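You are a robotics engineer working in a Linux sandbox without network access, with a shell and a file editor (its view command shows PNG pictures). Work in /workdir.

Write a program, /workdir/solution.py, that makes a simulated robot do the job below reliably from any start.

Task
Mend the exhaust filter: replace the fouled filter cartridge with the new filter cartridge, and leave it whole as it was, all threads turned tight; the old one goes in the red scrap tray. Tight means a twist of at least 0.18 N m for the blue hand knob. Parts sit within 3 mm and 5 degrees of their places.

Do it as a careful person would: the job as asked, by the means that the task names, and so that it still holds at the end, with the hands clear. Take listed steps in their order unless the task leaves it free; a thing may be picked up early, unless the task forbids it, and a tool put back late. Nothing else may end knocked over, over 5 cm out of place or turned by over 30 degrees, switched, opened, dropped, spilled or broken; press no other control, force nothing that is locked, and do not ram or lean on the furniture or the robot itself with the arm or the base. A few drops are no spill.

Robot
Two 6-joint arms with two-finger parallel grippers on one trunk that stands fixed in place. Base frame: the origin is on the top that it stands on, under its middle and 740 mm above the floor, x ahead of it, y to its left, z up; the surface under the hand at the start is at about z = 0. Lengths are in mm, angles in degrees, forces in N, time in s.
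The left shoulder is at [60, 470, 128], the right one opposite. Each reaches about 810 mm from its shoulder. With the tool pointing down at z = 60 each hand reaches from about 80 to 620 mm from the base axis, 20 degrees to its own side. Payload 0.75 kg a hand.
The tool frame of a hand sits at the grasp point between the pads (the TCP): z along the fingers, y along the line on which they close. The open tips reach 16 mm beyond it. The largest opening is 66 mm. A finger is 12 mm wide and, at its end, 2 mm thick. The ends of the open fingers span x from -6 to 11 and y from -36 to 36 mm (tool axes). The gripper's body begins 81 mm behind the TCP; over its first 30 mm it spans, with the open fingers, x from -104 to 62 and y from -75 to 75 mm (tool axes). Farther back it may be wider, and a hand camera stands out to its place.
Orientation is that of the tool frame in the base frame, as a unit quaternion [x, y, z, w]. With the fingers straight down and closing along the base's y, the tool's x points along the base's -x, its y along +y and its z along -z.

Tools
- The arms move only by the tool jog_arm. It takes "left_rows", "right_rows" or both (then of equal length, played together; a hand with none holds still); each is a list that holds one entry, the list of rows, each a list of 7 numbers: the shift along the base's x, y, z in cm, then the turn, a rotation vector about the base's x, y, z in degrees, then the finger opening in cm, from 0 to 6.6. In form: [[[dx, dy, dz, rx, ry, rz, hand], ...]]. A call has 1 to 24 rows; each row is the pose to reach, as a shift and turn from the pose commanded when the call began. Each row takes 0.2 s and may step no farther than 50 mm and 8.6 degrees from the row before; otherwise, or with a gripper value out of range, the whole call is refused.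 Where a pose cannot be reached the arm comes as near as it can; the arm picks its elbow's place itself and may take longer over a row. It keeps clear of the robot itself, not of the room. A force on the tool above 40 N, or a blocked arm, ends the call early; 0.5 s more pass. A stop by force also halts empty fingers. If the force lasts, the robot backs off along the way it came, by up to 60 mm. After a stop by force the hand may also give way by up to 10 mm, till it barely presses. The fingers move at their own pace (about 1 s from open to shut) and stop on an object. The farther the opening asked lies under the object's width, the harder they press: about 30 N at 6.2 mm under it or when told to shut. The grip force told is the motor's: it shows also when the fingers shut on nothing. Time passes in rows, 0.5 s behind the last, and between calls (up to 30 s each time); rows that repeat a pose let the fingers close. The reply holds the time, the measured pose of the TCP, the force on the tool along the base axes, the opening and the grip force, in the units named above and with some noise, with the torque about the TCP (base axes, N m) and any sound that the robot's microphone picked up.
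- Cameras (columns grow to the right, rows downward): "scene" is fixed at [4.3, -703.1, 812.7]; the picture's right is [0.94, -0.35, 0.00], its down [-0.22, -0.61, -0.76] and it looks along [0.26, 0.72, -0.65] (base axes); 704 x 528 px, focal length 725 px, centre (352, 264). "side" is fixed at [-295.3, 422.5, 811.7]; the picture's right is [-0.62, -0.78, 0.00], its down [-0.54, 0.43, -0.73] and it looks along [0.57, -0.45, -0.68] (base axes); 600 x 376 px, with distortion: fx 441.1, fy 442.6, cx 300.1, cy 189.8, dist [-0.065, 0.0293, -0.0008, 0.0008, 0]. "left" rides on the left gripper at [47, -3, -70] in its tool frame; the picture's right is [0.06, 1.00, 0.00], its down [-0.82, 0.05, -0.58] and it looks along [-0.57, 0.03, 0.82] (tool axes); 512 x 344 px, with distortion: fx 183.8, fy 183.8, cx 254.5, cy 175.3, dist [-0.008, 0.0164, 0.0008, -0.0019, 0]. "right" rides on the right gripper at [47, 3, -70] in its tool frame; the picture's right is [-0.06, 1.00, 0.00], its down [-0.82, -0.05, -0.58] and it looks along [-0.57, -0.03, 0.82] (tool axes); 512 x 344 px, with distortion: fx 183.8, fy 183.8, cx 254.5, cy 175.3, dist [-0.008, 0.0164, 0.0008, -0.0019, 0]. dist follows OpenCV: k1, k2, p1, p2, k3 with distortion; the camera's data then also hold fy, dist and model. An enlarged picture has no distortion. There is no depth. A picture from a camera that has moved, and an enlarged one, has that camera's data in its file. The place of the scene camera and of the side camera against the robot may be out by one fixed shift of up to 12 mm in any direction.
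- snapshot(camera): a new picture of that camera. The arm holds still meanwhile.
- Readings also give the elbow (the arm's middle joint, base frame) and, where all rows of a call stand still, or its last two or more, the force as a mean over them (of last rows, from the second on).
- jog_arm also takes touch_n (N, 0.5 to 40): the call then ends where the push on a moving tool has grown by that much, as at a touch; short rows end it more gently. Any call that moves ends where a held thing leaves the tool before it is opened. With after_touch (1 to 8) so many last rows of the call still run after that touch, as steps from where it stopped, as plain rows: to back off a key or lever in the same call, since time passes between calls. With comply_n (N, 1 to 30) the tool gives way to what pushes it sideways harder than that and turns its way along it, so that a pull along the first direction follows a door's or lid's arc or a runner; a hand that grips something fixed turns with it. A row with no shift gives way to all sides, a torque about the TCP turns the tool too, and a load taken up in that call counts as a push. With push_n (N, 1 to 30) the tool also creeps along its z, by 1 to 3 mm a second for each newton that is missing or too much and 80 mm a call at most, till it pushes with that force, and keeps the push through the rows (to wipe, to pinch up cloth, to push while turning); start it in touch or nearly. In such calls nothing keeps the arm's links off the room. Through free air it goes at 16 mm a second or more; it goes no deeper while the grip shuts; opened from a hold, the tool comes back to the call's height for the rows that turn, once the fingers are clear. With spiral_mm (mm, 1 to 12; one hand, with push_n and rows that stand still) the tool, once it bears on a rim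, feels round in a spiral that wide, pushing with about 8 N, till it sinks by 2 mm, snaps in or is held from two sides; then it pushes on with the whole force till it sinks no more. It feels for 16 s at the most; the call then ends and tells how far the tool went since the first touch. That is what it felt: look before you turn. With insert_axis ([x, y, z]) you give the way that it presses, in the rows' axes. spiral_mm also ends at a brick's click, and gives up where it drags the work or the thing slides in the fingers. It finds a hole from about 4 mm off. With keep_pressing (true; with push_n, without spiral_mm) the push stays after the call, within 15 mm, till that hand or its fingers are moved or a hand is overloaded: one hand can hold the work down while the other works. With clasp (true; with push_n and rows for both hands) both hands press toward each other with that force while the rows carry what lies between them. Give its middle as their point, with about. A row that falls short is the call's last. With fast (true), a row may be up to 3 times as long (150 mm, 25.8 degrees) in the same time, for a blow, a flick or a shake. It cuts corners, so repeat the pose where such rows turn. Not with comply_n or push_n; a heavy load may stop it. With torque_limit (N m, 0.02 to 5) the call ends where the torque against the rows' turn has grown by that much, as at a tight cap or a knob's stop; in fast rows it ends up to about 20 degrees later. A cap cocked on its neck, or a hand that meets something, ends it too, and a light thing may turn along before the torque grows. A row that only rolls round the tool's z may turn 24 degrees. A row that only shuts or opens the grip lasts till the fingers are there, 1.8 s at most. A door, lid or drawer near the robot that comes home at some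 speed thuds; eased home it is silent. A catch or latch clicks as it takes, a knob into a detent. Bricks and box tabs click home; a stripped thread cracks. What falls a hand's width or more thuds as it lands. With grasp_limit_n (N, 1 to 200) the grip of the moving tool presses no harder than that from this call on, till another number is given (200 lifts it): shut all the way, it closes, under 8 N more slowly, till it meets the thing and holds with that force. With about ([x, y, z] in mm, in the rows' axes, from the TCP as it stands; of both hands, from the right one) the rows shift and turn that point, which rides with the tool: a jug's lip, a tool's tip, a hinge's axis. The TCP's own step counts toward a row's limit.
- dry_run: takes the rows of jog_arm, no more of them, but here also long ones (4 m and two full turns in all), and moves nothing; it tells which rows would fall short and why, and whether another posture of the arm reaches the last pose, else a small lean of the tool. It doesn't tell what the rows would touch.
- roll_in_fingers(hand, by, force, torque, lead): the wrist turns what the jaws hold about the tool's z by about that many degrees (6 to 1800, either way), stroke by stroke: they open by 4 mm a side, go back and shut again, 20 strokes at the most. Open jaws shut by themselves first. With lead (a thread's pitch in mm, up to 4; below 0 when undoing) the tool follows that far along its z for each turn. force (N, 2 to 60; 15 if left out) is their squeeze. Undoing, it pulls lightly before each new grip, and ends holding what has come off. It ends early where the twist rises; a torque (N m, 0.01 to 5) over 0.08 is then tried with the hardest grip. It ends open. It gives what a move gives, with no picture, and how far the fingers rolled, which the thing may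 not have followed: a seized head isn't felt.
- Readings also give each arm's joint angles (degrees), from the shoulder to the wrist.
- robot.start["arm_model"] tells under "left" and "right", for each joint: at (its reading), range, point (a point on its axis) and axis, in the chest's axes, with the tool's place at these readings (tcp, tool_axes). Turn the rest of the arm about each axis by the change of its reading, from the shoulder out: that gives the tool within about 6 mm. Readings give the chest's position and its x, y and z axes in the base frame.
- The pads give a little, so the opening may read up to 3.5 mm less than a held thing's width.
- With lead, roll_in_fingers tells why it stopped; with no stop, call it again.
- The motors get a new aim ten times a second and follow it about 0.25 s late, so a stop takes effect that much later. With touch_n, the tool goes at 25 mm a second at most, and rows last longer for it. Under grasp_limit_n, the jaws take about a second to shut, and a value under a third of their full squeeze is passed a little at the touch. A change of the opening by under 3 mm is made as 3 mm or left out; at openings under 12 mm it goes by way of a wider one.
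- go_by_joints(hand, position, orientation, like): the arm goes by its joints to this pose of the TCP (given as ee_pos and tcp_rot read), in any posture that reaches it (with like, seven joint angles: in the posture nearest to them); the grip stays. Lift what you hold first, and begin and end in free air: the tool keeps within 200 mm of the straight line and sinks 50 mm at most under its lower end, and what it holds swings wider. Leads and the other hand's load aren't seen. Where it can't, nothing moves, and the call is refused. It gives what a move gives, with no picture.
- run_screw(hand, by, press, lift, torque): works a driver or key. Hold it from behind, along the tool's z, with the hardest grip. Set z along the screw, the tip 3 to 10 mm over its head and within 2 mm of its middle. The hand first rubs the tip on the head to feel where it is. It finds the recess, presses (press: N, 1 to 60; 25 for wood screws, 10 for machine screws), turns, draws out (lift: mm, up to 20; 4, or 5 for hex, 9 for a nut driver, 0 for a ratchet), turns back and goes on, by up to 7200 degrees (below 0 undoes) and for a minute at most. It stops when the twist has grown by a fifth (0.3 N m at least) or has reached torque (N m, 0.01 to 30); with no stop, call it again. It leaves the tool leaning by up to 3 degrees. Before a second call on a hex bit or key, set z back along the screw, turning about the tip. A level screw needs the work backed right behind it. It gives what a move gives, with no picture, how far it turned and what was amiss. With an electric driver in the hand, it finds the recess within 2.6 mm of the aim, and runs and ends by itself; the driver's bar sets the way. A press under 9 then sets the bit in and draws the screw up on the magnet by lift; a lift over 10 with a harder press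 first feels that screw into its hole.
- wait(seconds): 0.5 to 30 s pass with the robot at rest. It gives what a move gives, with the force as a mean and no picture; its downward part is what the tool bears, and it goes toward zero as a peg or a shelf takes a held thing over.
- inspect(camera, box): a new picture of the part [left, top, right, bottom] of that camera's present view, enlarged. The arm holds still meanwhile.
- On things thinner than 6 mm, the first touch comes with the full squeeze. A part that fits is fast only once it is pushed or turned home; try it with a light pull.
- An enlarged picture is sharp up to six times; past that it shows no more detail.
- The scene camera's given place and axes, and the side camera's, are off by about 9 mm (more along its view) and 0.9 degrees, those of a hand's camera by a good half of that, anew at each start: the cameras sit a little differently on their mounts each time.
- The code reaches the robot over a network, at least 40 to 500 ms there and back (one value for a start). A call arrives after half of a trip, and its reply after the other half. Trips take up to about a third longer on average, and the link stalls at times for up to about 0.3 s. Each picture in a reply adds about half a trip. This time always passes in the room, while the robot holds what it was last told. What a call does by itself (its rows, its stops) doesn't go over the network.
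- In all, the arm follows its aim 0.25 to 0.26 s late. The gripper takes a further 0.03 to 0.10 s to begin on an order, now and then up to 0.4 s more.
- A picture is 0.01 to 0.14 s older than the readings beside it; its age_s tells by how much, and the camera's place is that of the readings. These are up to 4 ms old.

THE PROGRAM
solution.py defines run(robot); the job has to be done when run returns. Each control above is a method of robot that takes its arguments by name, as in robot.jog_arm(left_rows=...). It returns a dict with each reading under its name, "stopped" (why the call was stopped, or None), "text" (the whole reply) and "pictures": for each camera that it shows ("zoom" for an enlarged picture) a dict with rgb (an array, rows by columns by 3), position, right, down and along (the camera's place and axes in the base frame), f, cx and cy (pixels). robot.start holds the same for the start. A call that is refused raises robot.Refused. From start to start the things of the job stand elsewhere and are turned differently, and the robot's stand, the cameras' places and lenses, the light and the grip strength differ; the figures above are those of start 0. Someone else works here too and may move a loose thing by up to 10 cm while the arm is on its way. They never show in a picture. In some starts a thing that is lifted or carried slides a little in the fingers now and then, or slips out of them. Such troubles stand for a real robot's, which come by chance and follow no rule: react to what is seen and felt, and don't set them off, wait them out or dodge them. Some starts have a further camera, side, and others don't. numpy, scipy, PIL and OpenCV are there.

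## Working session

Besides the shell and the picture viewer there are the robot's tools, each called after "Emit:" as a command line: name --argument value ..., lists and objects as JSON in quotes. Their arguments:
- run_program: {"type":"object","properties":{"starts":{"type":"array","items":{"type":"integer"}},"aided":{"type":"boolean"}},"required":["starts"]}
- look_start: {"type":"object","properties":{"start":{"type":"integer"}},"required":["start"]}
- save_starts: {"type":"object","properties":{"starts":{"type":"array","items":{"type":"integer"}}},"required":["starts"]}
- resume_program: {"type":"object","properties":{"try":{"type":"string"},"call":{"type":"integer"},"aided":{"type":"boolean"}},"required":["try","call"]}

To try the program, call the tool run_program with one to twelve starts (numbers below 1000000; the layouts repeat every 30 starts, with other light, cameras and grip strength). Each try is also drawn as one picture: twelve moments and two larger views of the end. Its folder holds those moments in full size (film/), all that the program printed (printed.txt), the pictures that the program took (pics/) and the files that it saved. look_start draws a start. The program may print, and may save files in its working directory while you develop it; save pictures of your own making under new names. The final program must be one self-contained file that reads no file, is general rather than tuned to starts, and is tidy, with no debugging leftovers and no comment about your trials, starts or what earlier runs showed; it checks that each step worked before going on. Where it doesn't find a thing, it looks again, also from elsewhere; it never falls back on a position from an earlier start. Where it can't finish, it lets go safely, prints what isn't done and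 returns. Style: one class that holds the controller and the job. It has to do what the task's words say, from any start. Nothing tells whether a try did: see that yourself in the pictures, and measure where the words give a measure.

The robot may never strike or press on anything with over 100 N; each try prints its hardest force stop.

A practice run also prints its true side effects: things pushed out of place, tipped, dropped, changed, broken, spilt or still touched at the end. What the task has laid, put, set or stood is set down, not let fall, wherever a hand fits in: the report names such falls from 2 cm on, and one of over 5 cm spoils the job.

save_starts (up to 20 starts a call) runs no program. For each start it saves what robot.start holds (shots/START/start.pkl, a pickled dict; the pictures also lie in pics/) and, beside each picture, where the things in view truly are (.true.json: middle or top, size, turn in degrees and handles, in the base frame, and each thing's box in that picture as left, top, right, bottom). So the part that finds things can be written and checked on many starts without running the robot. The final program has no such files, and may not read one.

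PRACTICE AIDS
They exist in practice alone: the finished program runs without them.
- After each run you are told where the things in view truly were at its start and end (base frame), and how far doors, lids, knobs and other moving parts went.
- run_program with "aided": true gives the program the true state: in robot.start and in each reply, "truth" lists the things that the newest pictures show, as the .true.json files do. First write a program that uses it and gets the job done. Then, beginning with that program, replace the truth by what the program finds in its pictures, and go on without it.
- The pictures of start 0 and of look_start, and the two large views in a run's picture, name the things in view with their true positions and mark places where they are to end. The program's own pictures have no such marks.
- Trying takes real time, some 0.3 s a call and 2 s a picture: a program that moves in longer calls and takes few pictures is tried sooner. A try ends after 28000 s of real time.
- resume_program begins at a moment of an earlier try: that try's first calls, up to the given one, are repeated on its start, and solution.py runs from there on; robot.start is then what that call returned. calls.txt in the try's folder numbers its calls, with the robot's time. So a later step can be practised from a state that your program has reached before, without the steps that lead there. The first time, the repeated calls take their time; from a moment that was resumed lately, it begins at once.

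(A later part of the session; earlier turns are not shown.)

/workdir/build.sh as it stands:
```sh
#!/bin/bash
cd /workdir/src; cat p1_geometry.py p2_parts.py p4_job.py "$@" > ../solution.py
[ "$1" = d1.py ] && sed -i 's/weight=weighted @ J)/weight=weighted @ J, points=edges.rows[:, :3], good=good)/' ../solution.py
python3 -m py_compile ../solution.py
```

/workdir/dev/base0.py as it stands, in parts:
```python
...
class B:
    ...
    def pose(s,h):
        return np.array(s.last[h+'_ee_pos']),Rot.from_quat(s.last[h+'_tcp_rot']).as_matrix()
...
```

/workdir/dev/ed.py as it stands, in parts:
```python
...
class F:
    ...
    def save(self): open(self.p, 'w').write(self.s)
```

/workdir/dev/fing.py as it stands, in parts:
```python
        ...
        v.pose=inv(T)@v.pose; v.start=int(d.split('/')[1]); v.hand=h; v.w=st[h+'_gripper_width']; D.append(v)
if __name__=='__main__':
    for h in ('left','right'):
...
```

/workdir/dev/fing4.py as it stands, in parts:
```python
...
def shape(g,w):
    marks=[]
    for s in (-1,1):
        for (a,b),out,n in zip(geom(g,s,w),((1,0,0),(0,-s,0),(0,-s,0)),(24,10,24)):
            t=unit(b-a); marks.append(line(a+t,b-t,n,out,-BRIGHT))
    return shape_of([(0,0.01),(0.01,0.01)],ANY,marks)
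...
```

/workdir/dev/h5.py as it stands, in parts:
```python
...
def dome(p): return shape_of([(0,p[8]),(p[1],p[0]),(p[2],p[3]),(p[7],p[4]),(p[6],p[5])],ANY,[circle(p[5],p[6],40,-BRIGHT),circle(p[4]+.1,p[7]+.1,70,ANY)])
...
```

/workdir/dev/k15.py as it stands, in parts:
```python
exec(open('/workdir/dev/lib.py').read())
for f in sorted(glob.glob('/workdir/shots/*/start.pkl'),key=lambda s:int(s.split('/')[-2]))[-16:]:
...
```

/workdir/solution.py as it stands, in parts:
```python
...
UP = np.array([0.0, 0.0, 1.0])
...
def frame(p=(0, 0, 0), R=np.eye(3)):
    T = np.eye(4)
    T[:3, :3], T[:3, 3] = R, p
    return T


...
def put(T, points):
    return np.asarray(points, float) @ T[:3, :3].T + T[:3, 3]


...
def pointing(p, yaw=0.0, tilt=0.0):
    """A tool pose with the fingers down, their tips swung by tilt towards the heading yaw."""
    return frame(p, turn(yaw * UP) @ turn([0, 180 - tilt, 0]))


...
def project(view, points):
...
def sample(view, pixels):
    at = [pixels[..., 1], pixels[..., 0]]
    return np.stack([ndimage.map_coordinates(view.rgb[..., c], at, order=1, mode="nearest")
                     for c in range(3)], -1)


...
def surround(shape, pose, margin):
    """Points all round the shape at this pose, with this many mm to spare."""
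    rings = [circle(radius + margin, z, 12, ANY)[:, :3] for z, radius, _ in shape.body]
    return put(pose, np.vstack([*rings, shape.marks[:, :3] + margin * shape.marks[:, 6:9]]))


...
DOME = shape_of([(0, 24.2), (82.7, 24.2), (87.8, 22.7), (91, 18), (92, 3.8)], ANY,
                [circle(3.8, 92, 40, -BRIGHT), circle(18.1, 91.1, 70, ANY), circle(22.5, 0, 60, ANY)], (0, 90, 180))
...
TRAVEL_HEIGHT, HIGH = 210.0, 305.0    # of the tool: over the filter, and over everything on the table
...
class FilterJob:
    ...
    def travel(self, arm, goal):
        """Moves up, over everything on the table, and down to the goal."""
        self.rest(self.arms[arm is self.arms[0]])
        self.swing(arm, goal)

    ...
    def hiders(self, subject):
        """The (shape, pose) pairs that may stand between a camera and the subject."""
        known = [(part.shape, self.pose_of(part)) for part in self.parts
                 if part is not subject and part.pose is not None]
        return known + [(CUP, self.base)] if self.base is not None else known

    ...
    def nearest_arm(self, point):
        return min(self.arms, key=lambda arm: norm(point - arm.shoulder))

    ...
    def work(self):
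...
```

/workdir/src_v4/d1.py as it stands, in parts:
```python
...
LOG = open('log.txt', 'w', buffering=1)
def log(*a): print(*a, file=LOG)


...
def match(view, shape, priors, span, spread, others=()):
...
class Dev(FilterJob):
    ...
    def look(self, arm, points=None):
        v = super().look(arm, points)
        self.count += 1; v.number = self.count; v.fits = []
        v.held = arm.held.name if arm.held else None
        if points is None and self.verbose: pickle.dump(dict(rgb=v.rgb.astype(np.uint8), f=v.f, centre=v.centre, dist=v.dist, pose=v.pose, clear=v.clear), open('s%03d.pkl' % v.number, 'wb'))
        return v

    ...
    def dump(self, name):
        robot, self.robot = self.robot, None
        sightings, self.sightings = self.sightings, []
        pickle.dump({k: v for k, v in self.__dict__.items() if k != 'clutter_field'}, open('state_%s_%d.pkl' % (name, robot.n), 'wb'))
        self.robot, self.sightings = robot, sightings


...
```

View /workdir/v/m119.png

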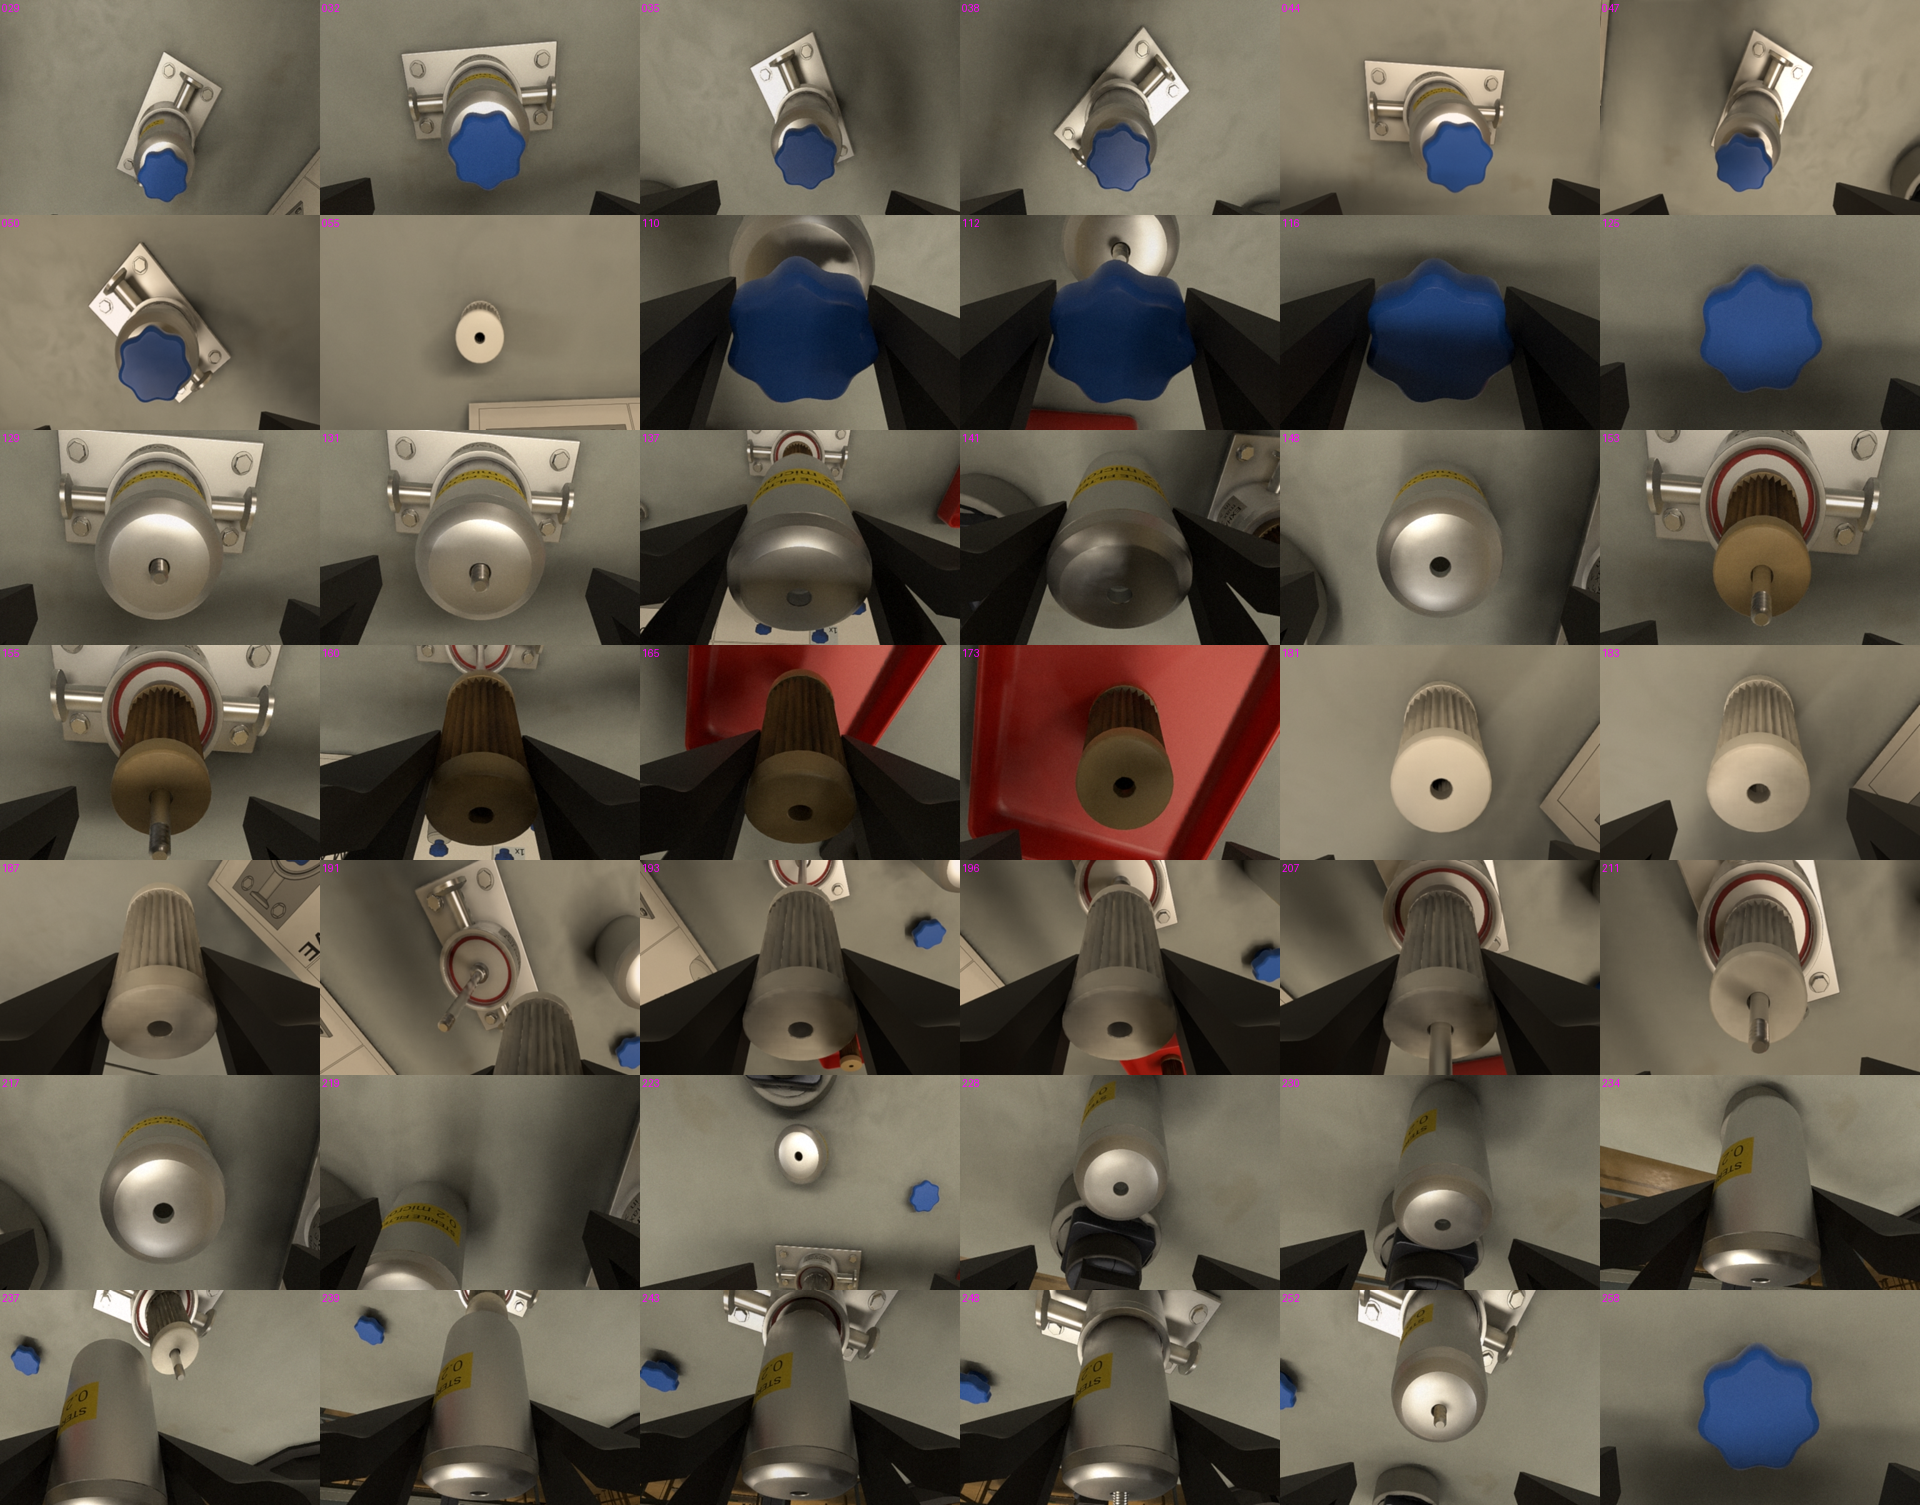

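```bash
cd /workdir; ls dev | head -50; cat > dev/unwrap.py <<'E'
import sys,glob,pickle
sys.path.insert(0,'/workdir')
from solution import *
from PIL import Image, ImageDraw
def load(f):
    d=pickle.load(open(f,'rb'))
    v=Record(rgb=d['rgb'].astype(np.float32),f=d['f'],centre=d['centre'],dist=d['dist'],pose=d['pose'],clear=d['clear'],size=np.array(d['rgb'].shape[1::-1]))
    return d,v
if __name__=='__main__':
    tiles=[]
    for r in sys.argv[1:]:
        for f in sorted(glob.glob(f'/workdir/runs/{r}/m*.pkl')):
            d,v=load(f)
            if d['name']!='DOME': continue
            T=d['fit']; eye=put(inv(T),v.pose[:3,3]); a0=np.arctan2(eye[1],eye[0])
            a=a0+np.radians(np.arange(-100,100,0.5)); z=np.arange(75,10,-0.4)
            P=np.stack(np.broadcast_arrays(24.2*np.cos(a),24.2*np.sin(a),z[:,None]),-1)
            im=sample(v,project(v,put(T,P)))
            im=Image.fromarray(np.clip(im*1.5,0,255).astype(np.uint8)); ImageDraw.Draw(im).text((2,2),f'{r[-3:]} {f[-7:-4]} {d["held"]} r{np.hypot(*eye[:2]):.0f} z{eye[2]:.0f}',fill=(255,0,255))
            tiles.append(im)
    W,H=tiles[0].size
    out=Image.new('RGB',(W*4,H*((len(tiles)+3)//4)))
    for i,t in enumerate(tiles): out.paste(t,(i%4*W,i//4*H))
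    out.save('/workdir/v/unwrap.png')
E
python3 dev/unwrap.py 039_start101 039_start102 039_start103
```

```text
a1.py
a2.py
a3.py
base0.py
c.txt
cover.py
cover2.py
e1.py
e2.py
e3.py
e4.py
e5.py
e6.py
e7.py
ed.py
ends.py
fing.pkl
fing.py
fing2.py
fing3.py
fing4.py
fing5.py
fingX.pkl
g1.py
g2.pkl
g2.py
g3.py
g4.py
grips.py
h1.py
h2.py
h3.py
h4.py
h5.py
h6.py
i1.py
i2.py
i3.py
j1.py
j2.py
j3.py
k1.py
k10.py
k11.py
k12.py
k13.py
k14.py
k15.py
k2.py
k3.py
```

View /workdir/v/unwrap.png

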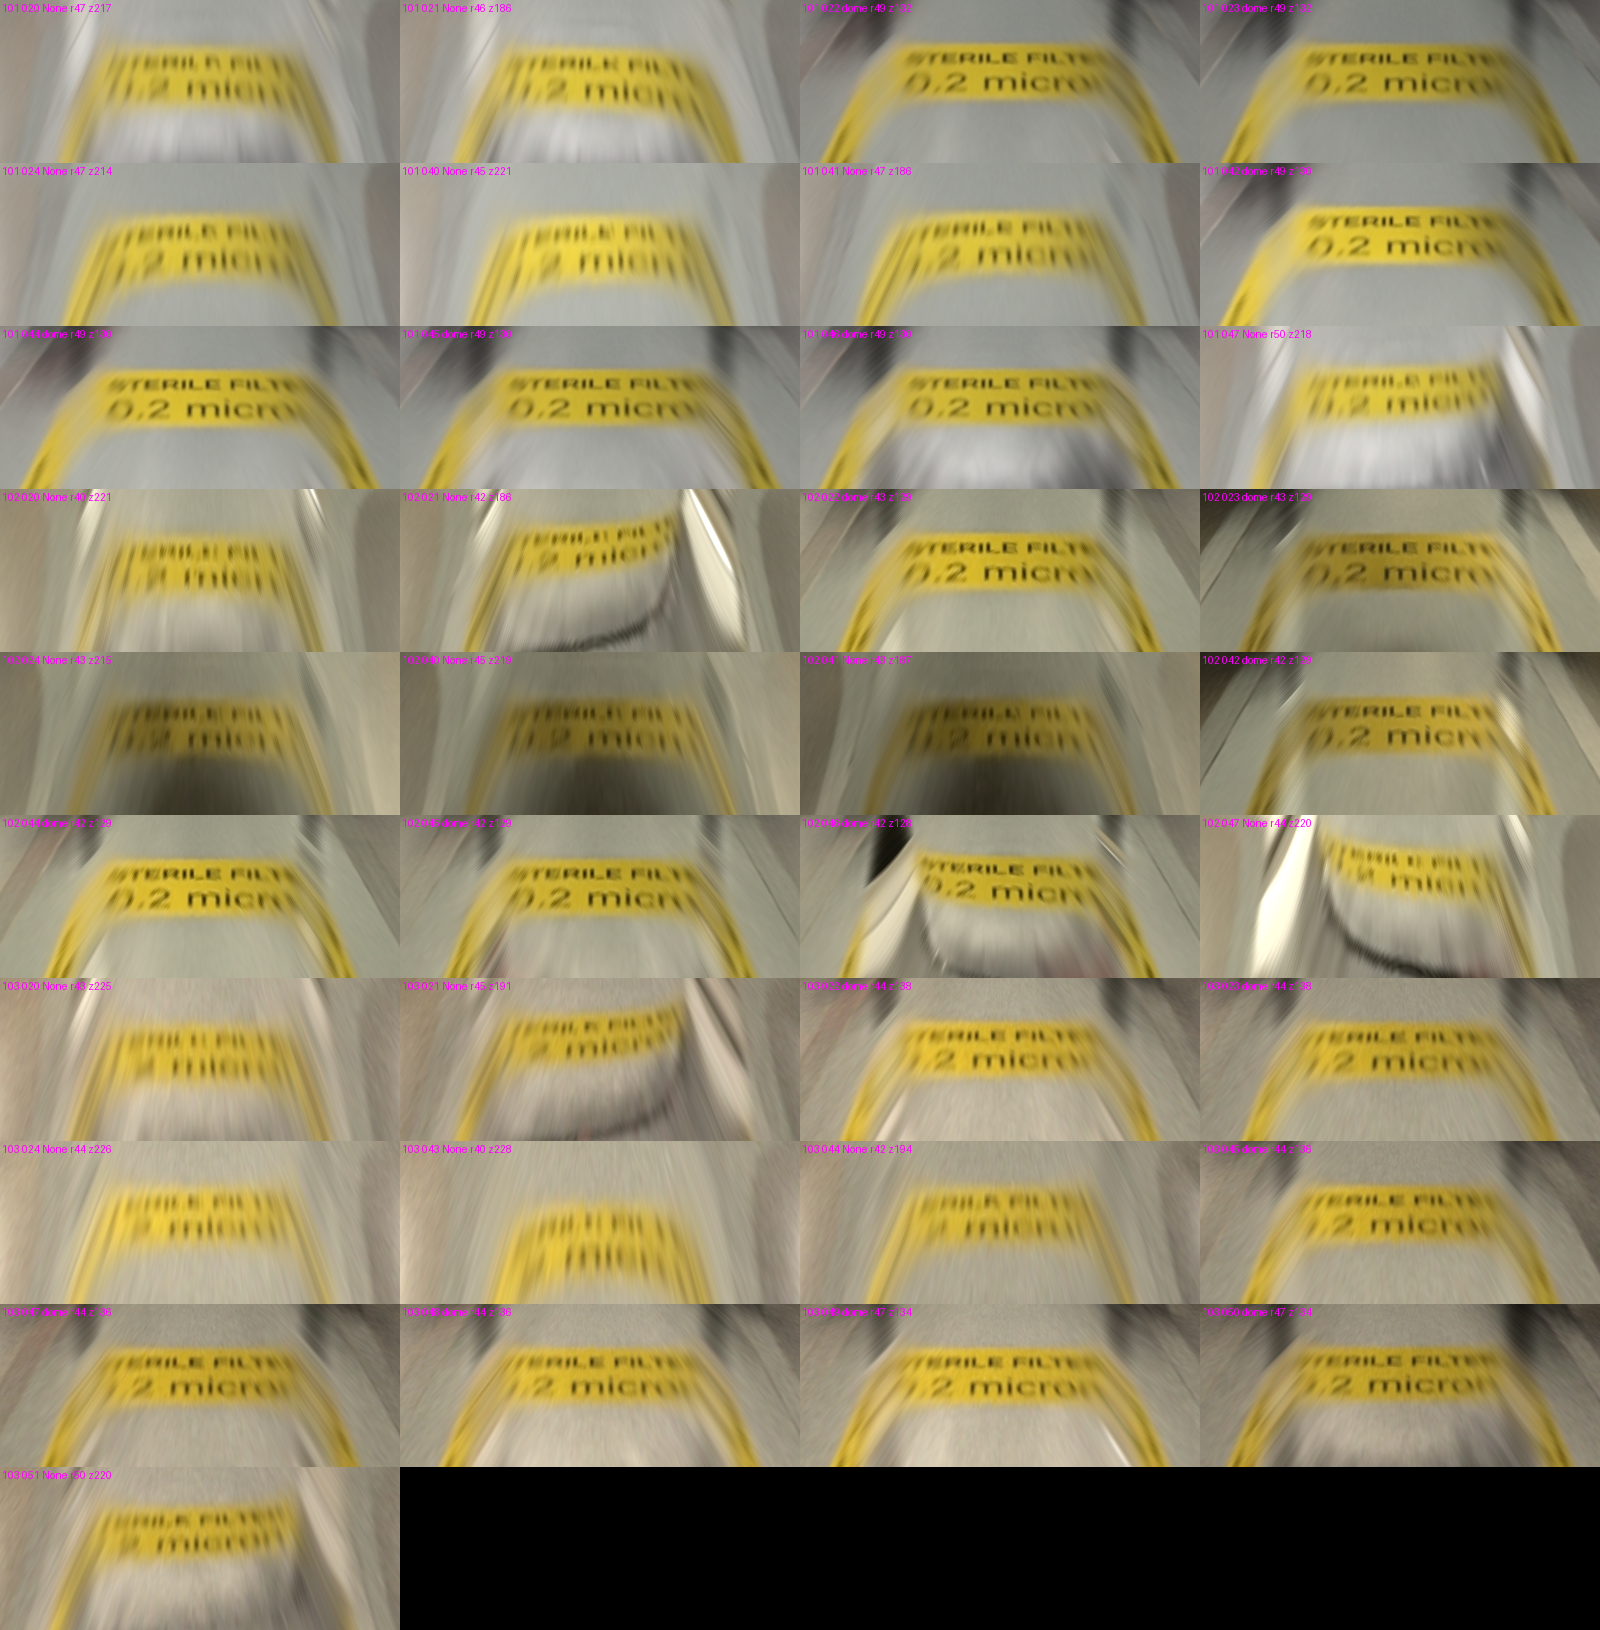

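```bash
cd /workdir; cp solution.py dev/solution_run042.py; cat > src/r7.py <<'E'


class Teller(Counter):
    last = None

    def __getattr__(self, name):
        def call(**k):
            self.n += 1
            r = getattr(self.robot, name)(**k)
            t = r.get('truth')
            t = t.get('things', []) if isinstance(t, dict) else t or []
            for x in t:
                if 'dome' in x['name']:
                    now = (x['yaw'], x['centre'], x['tilt'])
                    if now != self.last: log('    TRUE dome', now, 'call', self.n)
                    self.last = now
            return r
        return call


class Labeller(Dev):
    def label_views(self, tag):
        arm = self.nearest_arm(self.base[:3, 3])
        for yaw, off in ((-50, 70), (0, 70), (50, 70), (-50, 100)):
            self.travel(arm, pointing(put(self.base, TRAVEL_HEIGHT * UP), yaw * arm.side) @ frame([off, 0, 0]))
            view = self.look(arm, surround(DOME, self.dome.pose, 12))
            seen = match(view, DOME, [self.dome.pose], 8, (4, 4, 3, 1, 1, 20), self.hiders(self.dome))
            log('LABEL', tag, yaw, off, view.number, self.robot.last)
            pickle.dump((tag, yaw, off, self.robot.last), open('l%03d.pkl' % view.number, 'wb'))

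    def survey(self):
        super().survey(); self.label_views('start')

    def thread(self, arm):
        part = arm.held
        super().thread(arm)
        if part is self.dome: self.label_views('seated')

    def tighten(self, arm):
        super().tighten(arm); self.label_views('tight')


def run(robot):
    j = Labeller(Teller(robot))
    try:
        j.work()
    except Exception as e:
        import traceback; traceback.print_exc(file=LOG); print('FAILED', repr(e))
    j.dump('end')
E
./build.sh d1.py r7.py
```

```text
(no output)
```

Emit:
run_program --starts '[119,121,126,128,130,124]' --aided true

```text
start 119: the program ran to its end; ended at 682 s after 310 calls; force stops 0; side effects: none; picture: runs/043_start119/film.png
truly, at the start (base frame, mm): new filter cartridge middle [328.0, -201.0, 37.0], turned -133.0 degrees; steel filter dome middle [235.0, 30.0, 92.0], turned -90.0 degrees; blue hand knob middle [235.0, 30.0, 150.0], turned -90.0 degrees; scrap top [255.0, 315.0, 4.0], turned -90.0 degrees; filter leaflet middle [492.0, -7.0, 133.0], turned -91.0 degrees; red scrap tray middle [255.0, 315.0, 18.0], turned -90.0 degrees
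truly, at the end (base frame, mm): new filter cartridge middle [235.0, 30.0, 83.0], turned -119.0 degrees; steel filter dome middle [236.0, 30.0, 92.0], turned -90.0 degrees; blue hand knob middle [235.0, 30.0, 150.0], turned -26.0 degrees; fouled filter cartridge middle [252.0, 319.0, 41.0], turned 10.0 degrees; scrap top [255.0, 315.0, 4.0], turned -90.0 degrees; red scrap tray middle [255.0, 315.0, 18.0], turned -90.0 degrees
The cartridge is changed and the knob is tight.

start 121: the program ran to its end; ended at 610 s after 334 calls; force stops 0; side effects: none; picture: runs/043_start121/film.png
truly, at the start (base frame, mm): new filter cartridge middle [55.0, -68.0, 37.0], turned 166.0 degrees; steel filter dome middle [235.0, -20.0, 92.0], turned -90.0 degrees; blue hand knob middle [235.0, -20.0, 150.0], turned -90.0 degrees; scrap top [255.0, 265.0, 4.0], turned -90.0 degrees; red scrap tray middle [255.0, 265.0, 18.0], turned -90.0 degrees; filter leaflet middle [420.0, -165.0, 133.0], turned -87.0 degrees
truly, at the end (base frame, mm): new filter cartridge middle [235.0, -20.0, 83.0], turned 32.0 degrees; steel filter dome middle [235.0, -19.0, 92.0], turned -85.0 degrees; blue hand knob middle [235.0, -20.0, 150.0], turned -34.0 degrees; fouled filter cartridge middle [251.0, 268.0, 41.0], turned -14.0 degrees; scrap top [255.0, 265.0, 4.0], turned -90.0 degrees; red scrap tray middle [255.0, 265.0, 18.0], turned -90.0 degrees; filter leaflet middle [420.0, -165.0, 133.0], turned -87.0 degrees
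The cartridge is changed and the knob is tight.

start 126: the program ran to its end; ended at 643 s after 326 calls; force stops 0; side effects: none; picture: runs/043_start126/film.png
truly, at the start (base frame, mm): new filter cartridge middle [161.0, -214.0, 37.0], turned -103.0 degrees; steel filter dome middle [185.0, -70.0, 92.0], turned -90.0 degrees; blue hand knob middle [185.0, -70.0, 150.0], turned -90.0 degrees; scrap top [205.0, 215.0, 4.0], turned -90.0 degrees; red scrap tray middle [205.0, 215.0, 18.0], turned -90.0 degrees; filter leaflet middle [529.0, -61.0, 133.0], turned -97.0 degrees
truly, at the end (base frame, mm): new filter cartridge middle [185.0, -70.0, 83.0], turned -106.0 degrees; steel filter dome middle [185.0, -69.0, 92.0], turned -82.0 degrees; blue hand knob middle [185.0, -70.0, 150.0], turned -20.0 degrees; fouled filter cartridge middle [202.0, 220.0, 41.0], turned -15.0 degrees; scrap top [205.0, 215.0, 4.0], turned -90.0 degrees; red scrap tray middle [205.0, 215.0, 18.0], turned -90.0 degrees
> the knob has slipped
The cartridge is changed and the knob is tight.

start 128: the program ran to its end; ended at 674 s after 345 calls; force stops 0; side effects: none; picture: runs/043_start128/film.png
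truly, at the start (base frame, mm): new filter cartridge middle [287.0, -223.0, 37.0], turned -102.0 degrees; steel filter dome middle [185.0, -20.0, 92.0], turned -90.0 degrees; blue hand knob middle [185.0, -20.0, 150.0], turned -90.0 degrees; scrap top [205.0, 265.0, 4.0], turned -90.0 degrees; filter leaflet middle [454.0, -132.0, 133.0], turned -80.0 degrees; red scrap tray middle [205.0, 265.0, 18.0], turned -90.0 degrees
truly, at the end (base frame, mm): new filter cartridge middle [185.0, -20.0, 83.0], turned -27.0 degrees; steel filter dome middle [184.0, -20.0, 92.0], turned -89.0 degrees; blue hand knob middle [185.0, -20.0, 150.0], turned -84.0 degrees; fouled filter cartridge middle [206.0, 270.0, 41.0], turned 0.0 degrees; scrap top [205.0, 265.0, 4.0], turned -90.0 degrees; red scrap tray middle [205.0, 265.0, 18.0], turned -90.0 degrees; filter leaflet middle [454.0, -132.0, 133.0], turned -80.0 degrees
> the dome has slipped
The cartridge is changed and the knob is tight.

start 130: the program ran to its end; ended at 670 s after 313 calls; force stops 0; side effects: none; picture: runs/043_start130/film.png
truly, at the start (base frame, mm): new filter cartridge middle [301.0, -243.0, 37.0], turned 88.0 degrees; steel filter dome middle [235.0, -70.0, 92.0], turned -90.0 degrees; blue hand knob middle [235.0, -70.0, 150.0], turned -90.0 degrees; scrap top [255.0, 215.0, 4.0], turned -90.0 degrees; filter leaflet middle [508.0, -82.0, 133.0], turned -102.0 degrees; red scrap tray middle [255.0, 215.0, 18.0], turned -90.0 degrees
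truly, at the end (base frame, mm): new filter cartridge middle [235.0, -70.0, 83.0], turned 14.0 degrees; steel filter dome middle [236.0, -70.0, 92.0], turned 3.0 degrees; blue hand knob middle [235.0, -70.0, 150.0], turned -29.0 degrees; fouled filter cartridge middle [257.0, 215.0, 41.0], turned -16.0 degrees; scrap top [255.0, 215.0, 4.0], turned -90.0 degrees; red scrap tray middle [255.0, 215.0, 18.0], turned -90.0 degrees
> the dome is not where it was
The cartridge is changed and the knob is tight.

start 124: the program ran to its end; ended at 799 s after 354 calls; force stops 0; side effects: none; picture: runs/043_start124/film.png
truly, at the start (base frame, mm): new filter cartridge middle [358.0, 94.0, 37.0], turned -144.0 degrees; steel filter dome middle [285.0, 30.0, 92.0], turned -90.0 degrees; blue hand knob middle [285.0, 30.0, 150.0], turned -90.0 degrees; scrap top [305.0, 315.0, 4.0], turned -90.0 degrees; red scrap tray middle [305.0, 315.0, 18.0], turned -90.0 degrees; filter leaflet middle [610.0, 127.0, 133.0], turned -99.0 degrees
truly, at the end (base frame, mm): new filter cartridge middle [285.0, 30.0, 83.0], turned -95.0 degrees; steel filter dome middle [285.0, 29.0, 92.0], turned -100.0 degrees; blue hand knob middle [285.0, 30.0, 150.0], turned -34.0 degrees; fouled filter cartridge middle [304.0, 316.0, 41.0], turned -90.0 degrees; scrap top [305.0, 315.0, 4.0], turned -90.0 degrees; red scrap tray middle [305.0, 315.0, 18.0], turned -90.0 degrees
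The cartridge is changed and the knob is tight.
```

```bash
cd /workdir; for s in 119 121 126 128 130 124; do echo "== $s"; grep -E "TRUE|^[A-Z_]+ |plan dome" runs/043_start$s/log.txt | grep -v "^LABEL.* [05]0\? 70" | cut -c1-130; done | sed 's/\.0//g' | head -330
```

```text
== 119
    TRUE dome (-90, [235, 30, 92], 0) call 1
LOCATE new cartridge 37
LABEL start -50 70 16 (-90, [235, 30, 92], 0)
LABEL start -50 100 19 (-90, [235, 30, 92], 0)
UNSCREW  call 50 t 144
SET_ASIDE  call 102 t 254 left
PICK  call 112 t 274 dome
  plan dome left 64 [237.59  30.74  92.  ] lean 0 tilt 0 yaw 0 sway 0 cpu 0.6
    TRUE dome (-90, [235, 31, 92], 0) call 120
    TRUE dome (-91, [235, 30, 202], 0) call 121
SET_ASIDE  call 122 t 294 left
    TRUE dome (180, [119, 57, 204], 0) call 123
    TRUE dome (180, [120, 59, 95], 0) call 124
    TRUE dome (180, [120, 59, 89], 0) call 126
    TRUE dome (-180, [118, 60, 51], 1) call 127
    TRUE dome (179, [119, 59, 46], 0) call 128
    TRUE dome (180, [119, 59, 46], 0) call 129
PICK  call 132 t 313 fouled cartridge
SCRAP  call 142 t 334 left
PICK  call 157 t 365 new cartridge
THREAD  call 167 t 387 right
PICK  call 184 t 415 dome
  plan dome left 64 [121.9   61.57  45.75] lean 0 tilt 0 yaw -90 sway 0 cpu 0.6
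    TRUE dome (180, [118, 59, 46], 0) call 193
    TRUE dome (180, [118, 59, 208], 0) call 194
THREAD  call 195 t 442 left
    TRUE dome (-90, [234, 75, 206], 1) call 196
    TRUE dome (-90, [235, 74, 200], 0) call 197
    TRUE dome (-90, [235, 74, 199], 0) call 198
    TRUE dome (-90, [236, 32, 203], 0) call 199
    TRUE dome (-90, [235, 29, 199], 0) call 201
    TRUE dome (-91, [233, 29, 112], 0) call 202
    TRUE dome (-91, [233, 29, 111], 0) call 203
    TRUE dome (-91, [233, 30, 111], 0) call 204
    TRUE dome (-91, [233, 29, 112], 0) call 205
    TRUE dome (-90, [238, 31, 112], 0) call 206
    TRUE dome (-90, [237, 31, 112], 0) call 207
    TRUE dome (-90, [234, 30, 112], 0) call 208
    TRUE dome (-91, [233, 30, 112], 0) call 209
    TRUE dome (-90, [236, 29, 115], 1) call 210
    TRUE dome (-90, [235, 30, 93], 0) call 211
    TRUE dome (-90, [236, 30, 92], 0) call 212
LABEL seated -50 70 52 (-90, [236, 30, 92], 0)
LABEL seated -50 100 55 (-90, [236, 30, 92], 0)
PICK  call 225 t 492 knob
SCREW  call 237 t 515 left
TIGHTEN  call 272 t 592 left
LABEL tight -50 70 62 (-90, [236, 30, 92], 0)
LABEL tight -50 100 65 (-90, [236, 30, 92], 0)
== 121
    TRUE dome (-90, [235, -20, 92], 0) call 1
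LOCATE new cartridge 36
LABEL start -50 70 16 (-90, [235, -20, 92], 0)
LABEL start -50 100 19 (-90, [235, -20, 92], 0)
UNSCREW  call 53 t 126
SET_ASIDE  call 104 t 219 right
PICK  call 115 t 241 dome
  plan dome right 64 [233.43 -239  92.  ] lean 0 tilt 0 yaw 0 sway 0 cpu 0.4
    TRUE dome (-90, [235, -21, 92], 0) call 123
    TRUE dome (-90, [234, -20, 202], 1) call 124
SET_ASIDE  call 125 t 257 right
    TRUE dome (-180, [241, -165, 204], 0) call 126
    TRUE dome (-180, [239, -165, 93], 0) call 127
    TRUE dome (-180, [240, -166, 87], 0) call 129
    TRUE dome (-180, [240, -166, 54], 0) call 130
    TRUE dome (-180, [240, -166, 46], 0) call 131
PICK  call 135 t 274 fouled cartridge
SCRAP  call 150 t 300 left
PICK  call 165 t 322 new cartridge
THREAD  call 176 t 346 right
PICK  call 199 t 375 dome
  plan dome right 64 [ 239.19 -1696   46.25] lean 0 tilt 0 yaw -90 sway 0 cpu 0.7
    TRUE dome (-180, [241, -166, 46], 0) call 207
    TRUE dome (180, [242, -167, 207], 0) call 208
THREAD  call 209 t 394 right
    TRUE dome (-86, [235, -66, 203], 1) call 210
    TRUE dome (-85, [234, -63, 200], 0) call 211
    TRUE dome (-85, [235, -20, 199], 0) call 213
    TRUE dome (-85, [233, -19, 198], 0) call 215
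    TRUE dome (-85, [233, -19, 195], 0) call 216
    TRUE dome (-85, [236, -20, 199], 0) call 217
    TRUE dome (-86, [236, -20, 199], 0) call 218
    TRUE dome (-85, [235, -19, 199], 1) call 219
    TRUE dome (-85, [235, -19, 116], 1) call 220
    TRUE dome (-86, [234, -20, 116], 1) call 222
    TRUE dome (-86, [235, -20, 92], 0) call 223
    TRUE dome (-85, [235, -19, 92], 0) call 224
LABEL seated -50 70 52 (-85, [235, -19, 92], 0)
LABEL seated -50 100 55 (-85, [235, -19, 92], 0)
PICK  call 242 t 436 knob
SCREW  call 251 t 453 right
TIGHTEN  call 295 t 530 right
LABEL tight -50 70 62 (-85, [235, -19, 92], 0)
LABEL tight -50 100 65 (-85, [235, -19, 92], 0)
== 126
    TRUE dome (-90, [185, -70, 92], 0) call 1
LOCATE new cartridge 36
LABEL start -50 70 16 (-90, [185, -70, 92], 0)
LABEL start -50 100 19 (-90, [185, -70, 92], 0)
UNSCREW  call 53 t 136
SET_ASIDE  call 100 t 232 right
RECOVER LookupError('the knob has slipped') 103
LOCATE knob 104
PICK  call 108 t 251 dome
  plan dome right 64 [184.47 -67.94  92.  ] lean 0 tilt 0 yaw 0 sway 0 cpu 0.5
    TRUE dome (-89, [185, -71, 92], 0) call 117
    TRUE dome (-89, [185, -69, 206], 0) call 118
SET_ASIDE  call 119 t 269 right
    TRUE dome (-104, [55, -154, 210], 0) call 120
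    TRUE dome (-104, [55, -156, 95], 0) call 121
    TRUE dome (-104, [56, -157, 88], 0) call 123
    TRUE dome (-104, [56, -157, 53], 0) call 124
    TRUE dome (-104, [57, -157, 46], 0) call 125
PICK  call 129 t 285 fouled cartridge
SCRAP  call 141 t 310 left
PICK  call 156 t 336 new cartridge
THREAD  call 172 t 362 right
PICK  call 190 t 387 dome
  plan dome right 64 [  57.76 -155.34   46.39] lean 0 tilt 0 yaw -15 sway 0 cpu 0.7
    TRUE dome (-104, [57, -159, 46], 0) call 200
    TRUE dome (-103, [57, -156, 208], 0) call 201
    TRUE dome (-103, [57, -156, 209], 0) call 202
THREAD  call 202 t 408 right
    TRUE dome (-81, [185, -112, 203], 1) call 203
    TRUE dome (-81, [186, -113, 200], 1) call 204
    TRUE dome (-82, [187, -71, 200], 0) call 206
    TRUE dome (-82, [185, -69, 196], 0) call 208
    TRUE dome (-82, [185, -69, 197], 0) call 209
    TRUE dome (-82, [184, -70, 116], 1) call 210
    TRUE dome (-82, [185, -71, 115], 0) call 212
    TRUE dome (-82, [185, -70, 113], 0) call 213
    TRUE dome (-82, [185, -70, 92], 0) call 214
    TRUE dome (-82, [185, -69, 92], 0) call 215
LABEL seated -50 70 52 (-82, [185, -69, 92], 0)
LABEL seated -50 100 55 (-82, [185, -69, 92], 0)
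PICK  call 233 t 452 knob
SCREW  call 245 t 474 right
TIGHTEN  call 288 t 556 right
LABEL tight -50 70 62 (-82, [185, -69, 92], 0)
LABEL tight -50 100 65 (-82, [185, -69, 92], 0)
== 128
    TRUE dome (-90, [185, -20, 92], 0) call 1
LOCATE new cartridge 36
LABEL start -50 70 16 (-90, [185, -20, 92], 0)
LABEL start -50 100 19 (-90, [185, -20, 92], 0)
UNSCREW  call 49 t 126
SET_ASIDE  call 95 t 216 right
PICK  call 106 t 238 dome
  plan dome right 64 [179.37 -20.5   92.  ] lean 0 tilt 0 yaw 0 sway 0 cpu 0.6
    TRUE dome (-89, [185, -21, 92], 0) call 114
    TRUE dome (-89, [184, -22, 205], 0) call 115
SET_ASIDE  call 116 t 256 right
    TRUE dome (-89, [218, -165, 206], 0) call 117
    TRUE dome (-89, [219, -165, 94], 0) call 118
    TRUE dome (-89, [219, -164, 88], 0) call 120
    TRUE dome (-89, [219, -165, 53], 1) call 121
    TRUE dome (-89, [219, -164, 46], 0) call 122
PICK  call 126 t 271 fouled cartridge
SCRAP  call 137 t 294 left
PICK  call 152 t 320 new cartridge
THREAD  call 164 t 343 right
PICK  call 183 t 368 dome
  plan dome right 64 [ 213.15 -165.72   45.81] lean 0 tilt 0 yaw 0 sway 0 cpu 0.7
    TRUE dome (-89, [219, -165, 46], 0) call 191
    TRUE dome (-88, [219, -164, 46], 0) call 192
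RECOVER LookupError('the dome has slipped') 192
LOCATE dome 193
PICK  call 200 t 389 dome
  plan dome right 64 [ 213.26 -165.46   44.62] lean 2 tilt 0 yaw 0 sway 0 cpu 0.6
    TRUE dome (-88, [220, -165, 46], 0) call 213
    TRUE dome (-88, [222, -163, 209], 0) call 214
    TRUE dome (-88, [222, -163, 209], 1) call 215
THREAD  call 215 t 440 right
    TRUE dome (-88, [186, -63, 205], 0) call 216
    TRUE dome (-88, [186, -63, 202], 0) call 217
    TRUE dome (-88, [184, -19, 201], 0) call 219
    TRUE dome (-88, [184, -18, 196], 1) call 221
    TRUE dome (-88, [184, -20, 197], 0) call 222
    TRUE dome (-88, [186, -21, 117], 1) call 223
    TRUE dome (-88, [186, -22, 117], 1) call 224
    TRUE dome (-88, [185, -21, 117], 1) call 225
    TRUE dome (-88, [187, -20, 113], 0) call 226
    TRUE dome (-88, [185, -20, 114], 0) call 227
    TRUE dome (-89, [185, -20, 92], 0) call 228
    TRUE dome (-89, [184, -20, 92], 0) call 229
LABEL seated -50 70 59 (-89, [184, -20, 92], 0)
LABEL seated -50 100 62 (-89, [184, -20, 92], 0)
PICK  call 243 t 477 knob
SCREW  call 257 t 500 right
TIGHTEN  call 299 t 577 right
LABEL tight -50 70 69 (-89, [184, -20, 92], 0)
LABEL tight -50 100 72 (-89, [184, -20, 92], 0)
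== 130
    TRUE dome (-90, [235, -70, 92], 0) call 1
LOCATE new cartridge 36
LABEL start -50 70 16 (-90, [235, -70, 92], 0)
LABEL start -50 100 19 (-90, [235, -70, 92], 0)
UNSCREW  call 49 t 135
SET_ASIDE  call 96 t 235 right
PICK  call 107 t 260 dome
  plan dome right 64 [235.26 -70.68  92.  ] lean 0 tilt 0 yaw 0 sway 0 cpu 0.6
    TRUE dome (-90, [234, -69, 207], 0) call 116
SET_ASIDE  call 117 t 280 right
    TRUE dome (2, [124, -71, 206], 1) call 118
    TRUE dome (2, [123, -73, 92], 1) call 119
    TRUE dome (2, [125, -72, 88], 1) call 121
    TRUE dome (2, [126, -72, 54], 0) call 122
    TRUE dome (2, [126, -72, 46], 0) call 123
    TRUE dome (2, [127, -72, 46], 0) call 124
PICK  call 127 t 298 fouled cartridge
SCRAP  call 138 t 324 left
PICK  call 154 t 352 new cartridge
THREAD  call 164 t 376 right
PICK  call 184 t 405 dome
  plan dome right 64 [126.51 -725  46.95] lean 0 tilt 0 yaw 90 sway 0 cpu 0.6
    TRUE dome (2, [82, -104, 46], 0) call 189
RECOVER LookupError('the dome is not where it was') 190
LOCATE dome 190
PICK  call 194 t 424 dome
  plan dome right 64 [  82.42 -105.72   45.5 ] lean 0 tilt 0 yaw -45 sway 0 cpu 0.7
    TRUE dome (2, [83, -103, 46], 0) call 201
    TRUE dome (2, [81, -101, 206], 0) call 202
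THREAD  call 203 t 443 right
    TRUE dome (2, [204, -102, 205], 1) call 204
    TRUE dome (3, [204, -102, 201], 0) call 205
    TRUE dome (2, [235, -71, 203], 0) call 207
    TRUE dome (2, [235, -71, 204], 0) call 208
    TRUE dome (2, [236, -69, 200], 0) call 209
    TRUE dome (3, [236, -71, 114], 0) call 210
    TRUE dome (2, [236, -70, 113], 0) call 212
    TRUE dome (3, [236, -70, 92], 0) call 213
LABEL seated -50 70 56 (3, [236, -70, 92], 0)
LABEL seated -50 100 59 (3, [236, -70, 92], 0)
PICK  call 228 t 486 knob
SCREW  call 237 t 506 right
TIGHTEN  call 278 t 588 right
LABEL tight -50 70 66 (3, [236, -70, 92], 0)
LABEL tight -50 100 69 (3, [236, -70, 92], 0)
== 124
    TRUE dome (-90, [285, 30, 92], 0) call 1
LOCATE new cartridge 37
LABEL start -50 70 16 (-90, [285, 30, 92], 0)
LABEL start -50 100 19 (-90, [285, 30, 92], 0)
UNSCREW  call 50 t 150
SET_ASIDE  call 100 t 268 left
PICK  call 112 t 295 dome
  plan dome left 64 [280.92  30.61  92.  ] lean 0 tilt 0 yaw 0 sway 0 cpu 0.5
    TRUE dome (-91, [285, 31, 92], 0) call 121
    TRUE dome (-92, [285, 30, 205], 1) call 122
SET_ASIDE  call 123 t 320 left
    TRUE dome (-77, [191, 133, 208], 1) call 124
    TRUE dome (-76, [192, 134, 95], 0) call 125
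    TRUE dome (-76, [192, 135, 90], 0) call 127
    TRUE dome (-77, [192, 134, 46], 0) call 128
    TRUE dome (-77, [192, 134, 196], 0) call 129
    TRUE dome (-167, [184, -10, 194], 1) call 131
    TRUE dome (-167, [184, -10, 91], 0) call 132
    TRUE dome (-167, [184, -9, 90], 1) call 133
    TRUE dome (-167, [184, -10, 87], 0) call 134
    TRUE dome (-167, [184, -10, 55], 0) call 135
    TRUE dome (-167, [184, -11, 46], 0) call 136
PICK  call 140 t 358 fouled cartridge
SCRAP  call 150 t 380 left
PICK  call 165 t 410 new cartridge
THREAD  call 179 t 436 left
PICK  call 196 t 466 dome
  plan dome left 64 [1801 -10.69  46.6 ] lean 0 tilt 0 yaw -75 sway 0 cpu 0.6
    TRUE dome (-167, [183, -11, 46], 0) call 209
    TRUE dome (-167, [182, -9, 211], 0) call 210
    TRUE dome (-167, [182, -9, 212], 0) call 211
THREAD  call 211 t 495 left
    TRUE dome (-97, [283, 74, 208], 0) call 212
    TRUE dome (-97, [284, 75, 203], 0) call 213
    TRUE dome (-97, [284, 74, 203], 0) call 214
    TRUE dome (-96, [285, 30, 206], 0) call 215
    TRUE dome (-97, [285, 29, 197], 0) call 217
    TRUE dome (-97, [285, 29, 112], 0) call 218
    TRUE dome (-97, [285, 29, 111], 0) call 219
    TRUE dome (-97, [286, 30, 111], 0) call 220
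    TRUE dome (-97, [285, 29, 112], 0) call 221
    TRUE dome (-97, [285, 29, 97], 1) call 222
    TRUE dome (-97, [285, 30, 96], 1) call 223
    TRUE dome (-97, [284, 29, 114], 1) call 225
    TRUE dome (-97, [286, 30, 115], 0) call 227
    TRUE dome (-97, [286, 29, 115], 0) call 228
    TRUE dome (-97, [284, 27, 114], 1) call 229
    TRUE dome (-97, [285, 30, 112], 1) call 230
    TRUE dome (-97, [286, 30, 112], 0) call 231
    TRUE dome (-97, [286, 28, 111], 0) call 232
    TRUE dome (-97, [286, 28, 114], 0) call 233
    TRUE dome (-98, [286, 28, 98], 2) call 234
    TRUE dome (-98, [286, 29, 112], 2) call 235
    TRUE dome (-98, [285, 28, 116], 1) call 237
    TRUE dome (-98, [286, 29, 113], 0) call 238
    TRUE dome (-99, [288, 29, 98], 3) call 239
    TRUE dome (-99, [287, 28, 111], 3) call 240
    TRUE dome (-99, [285, 29, 113], 0) call 242
    TRUE dome (-99, [286, 29, 113], 0) call 243
    TRUE dome (-99, [284, 31, 109], 1) call 244
    TRUE dome (-99, [284, 31, 114], 0) call 245
    TRUE dome (-99, [286, 30, 116], 0) call 246
    TRUE dome (-99, [285, 29, 118], 0) call 247
    TRUE dome (-99, [286, 30, 113], 0) call 248
    TRUE dome (-99, [285, 30, 92], 0) call 249
    TRUE dome (-99, [285, 29, 92], 0) call 250
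    TRUE dome (-100, [285, 29, 92], 0) call 253
LABEL seated -50 70 58 (-100, [285, 29, 92], 0)
LABEL seated -50 100 61 (-100, [285, 29, 92], 0)
PICK  call 264 t 586 knob
SCREW  call 276 t 611 left
TIGHTEN  call 315 t 701 left
LABEL tight -50 70 68 (-100, [285, 29, 92], 0)
LABEL tight -50 100 71 (-100, [285, 29, 92], 0)
```

```bash
cd /workdir; cat > dev/unwrap2.py <<'E'
import sys; sys.path.insert(0,'/workdir/dev')
from unwrap import *
tiles=[]
for r in sys.argv[1:]:
    for l in sorted(glob.glob(f'/workdir/runs/{r}/l*.pkl')):
        tag,yaw,off,truth=pickle.load(open(l,'rb'))
        if tag=='tight': continue
        f=l.replace('/l0','/m0'); d,v=load(f)
        T=d['fit']; eye=put(inv(T),v.pose[:3,3]); a0=np.arctan2(eye[1],eye[0])
        a=a0+np.radians(np.arange(-90,90,0.75)); z=np.arange(75,15,-0.4)
        P=np.stack(np.broadcast_arrays(24.2*np.cos(a),24.2*np.sin(a),z[:,None]),-1)
        im=sample(v,project(v,put(T,P)))
        im=Image.fromarray(np.clip(im*1.3,0,255).astype(np.uint8)); ImageDraw.Draw(im).text((2,2),f'{r[-3:]} {tag} {yaw} {off} {truth[0]}',fill=(255,0,255))
        t=Image.new('RGB',(470,152)); t.paste(im,(0,0)); t.paste(Image.open(l.replace('/l0','/o0').replace('pkl','jpg')).resize((226,152)),(242,0))
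        tiles.append(t)
W,H=tiles[0].size
out=Image.new('RGB',(W*4,H*((len(tiles)+3)//4)))
for i,t in enumerate(tiles): out.paste(t,(i%4*W,i//4*H))
out.save('/workdir/v/unwrap.png')
E
python3 dev/unwrap2.py 043_start119 043_start121 043_start126 043_start128 043_start130 043_start124
```

```text
(no output)
```

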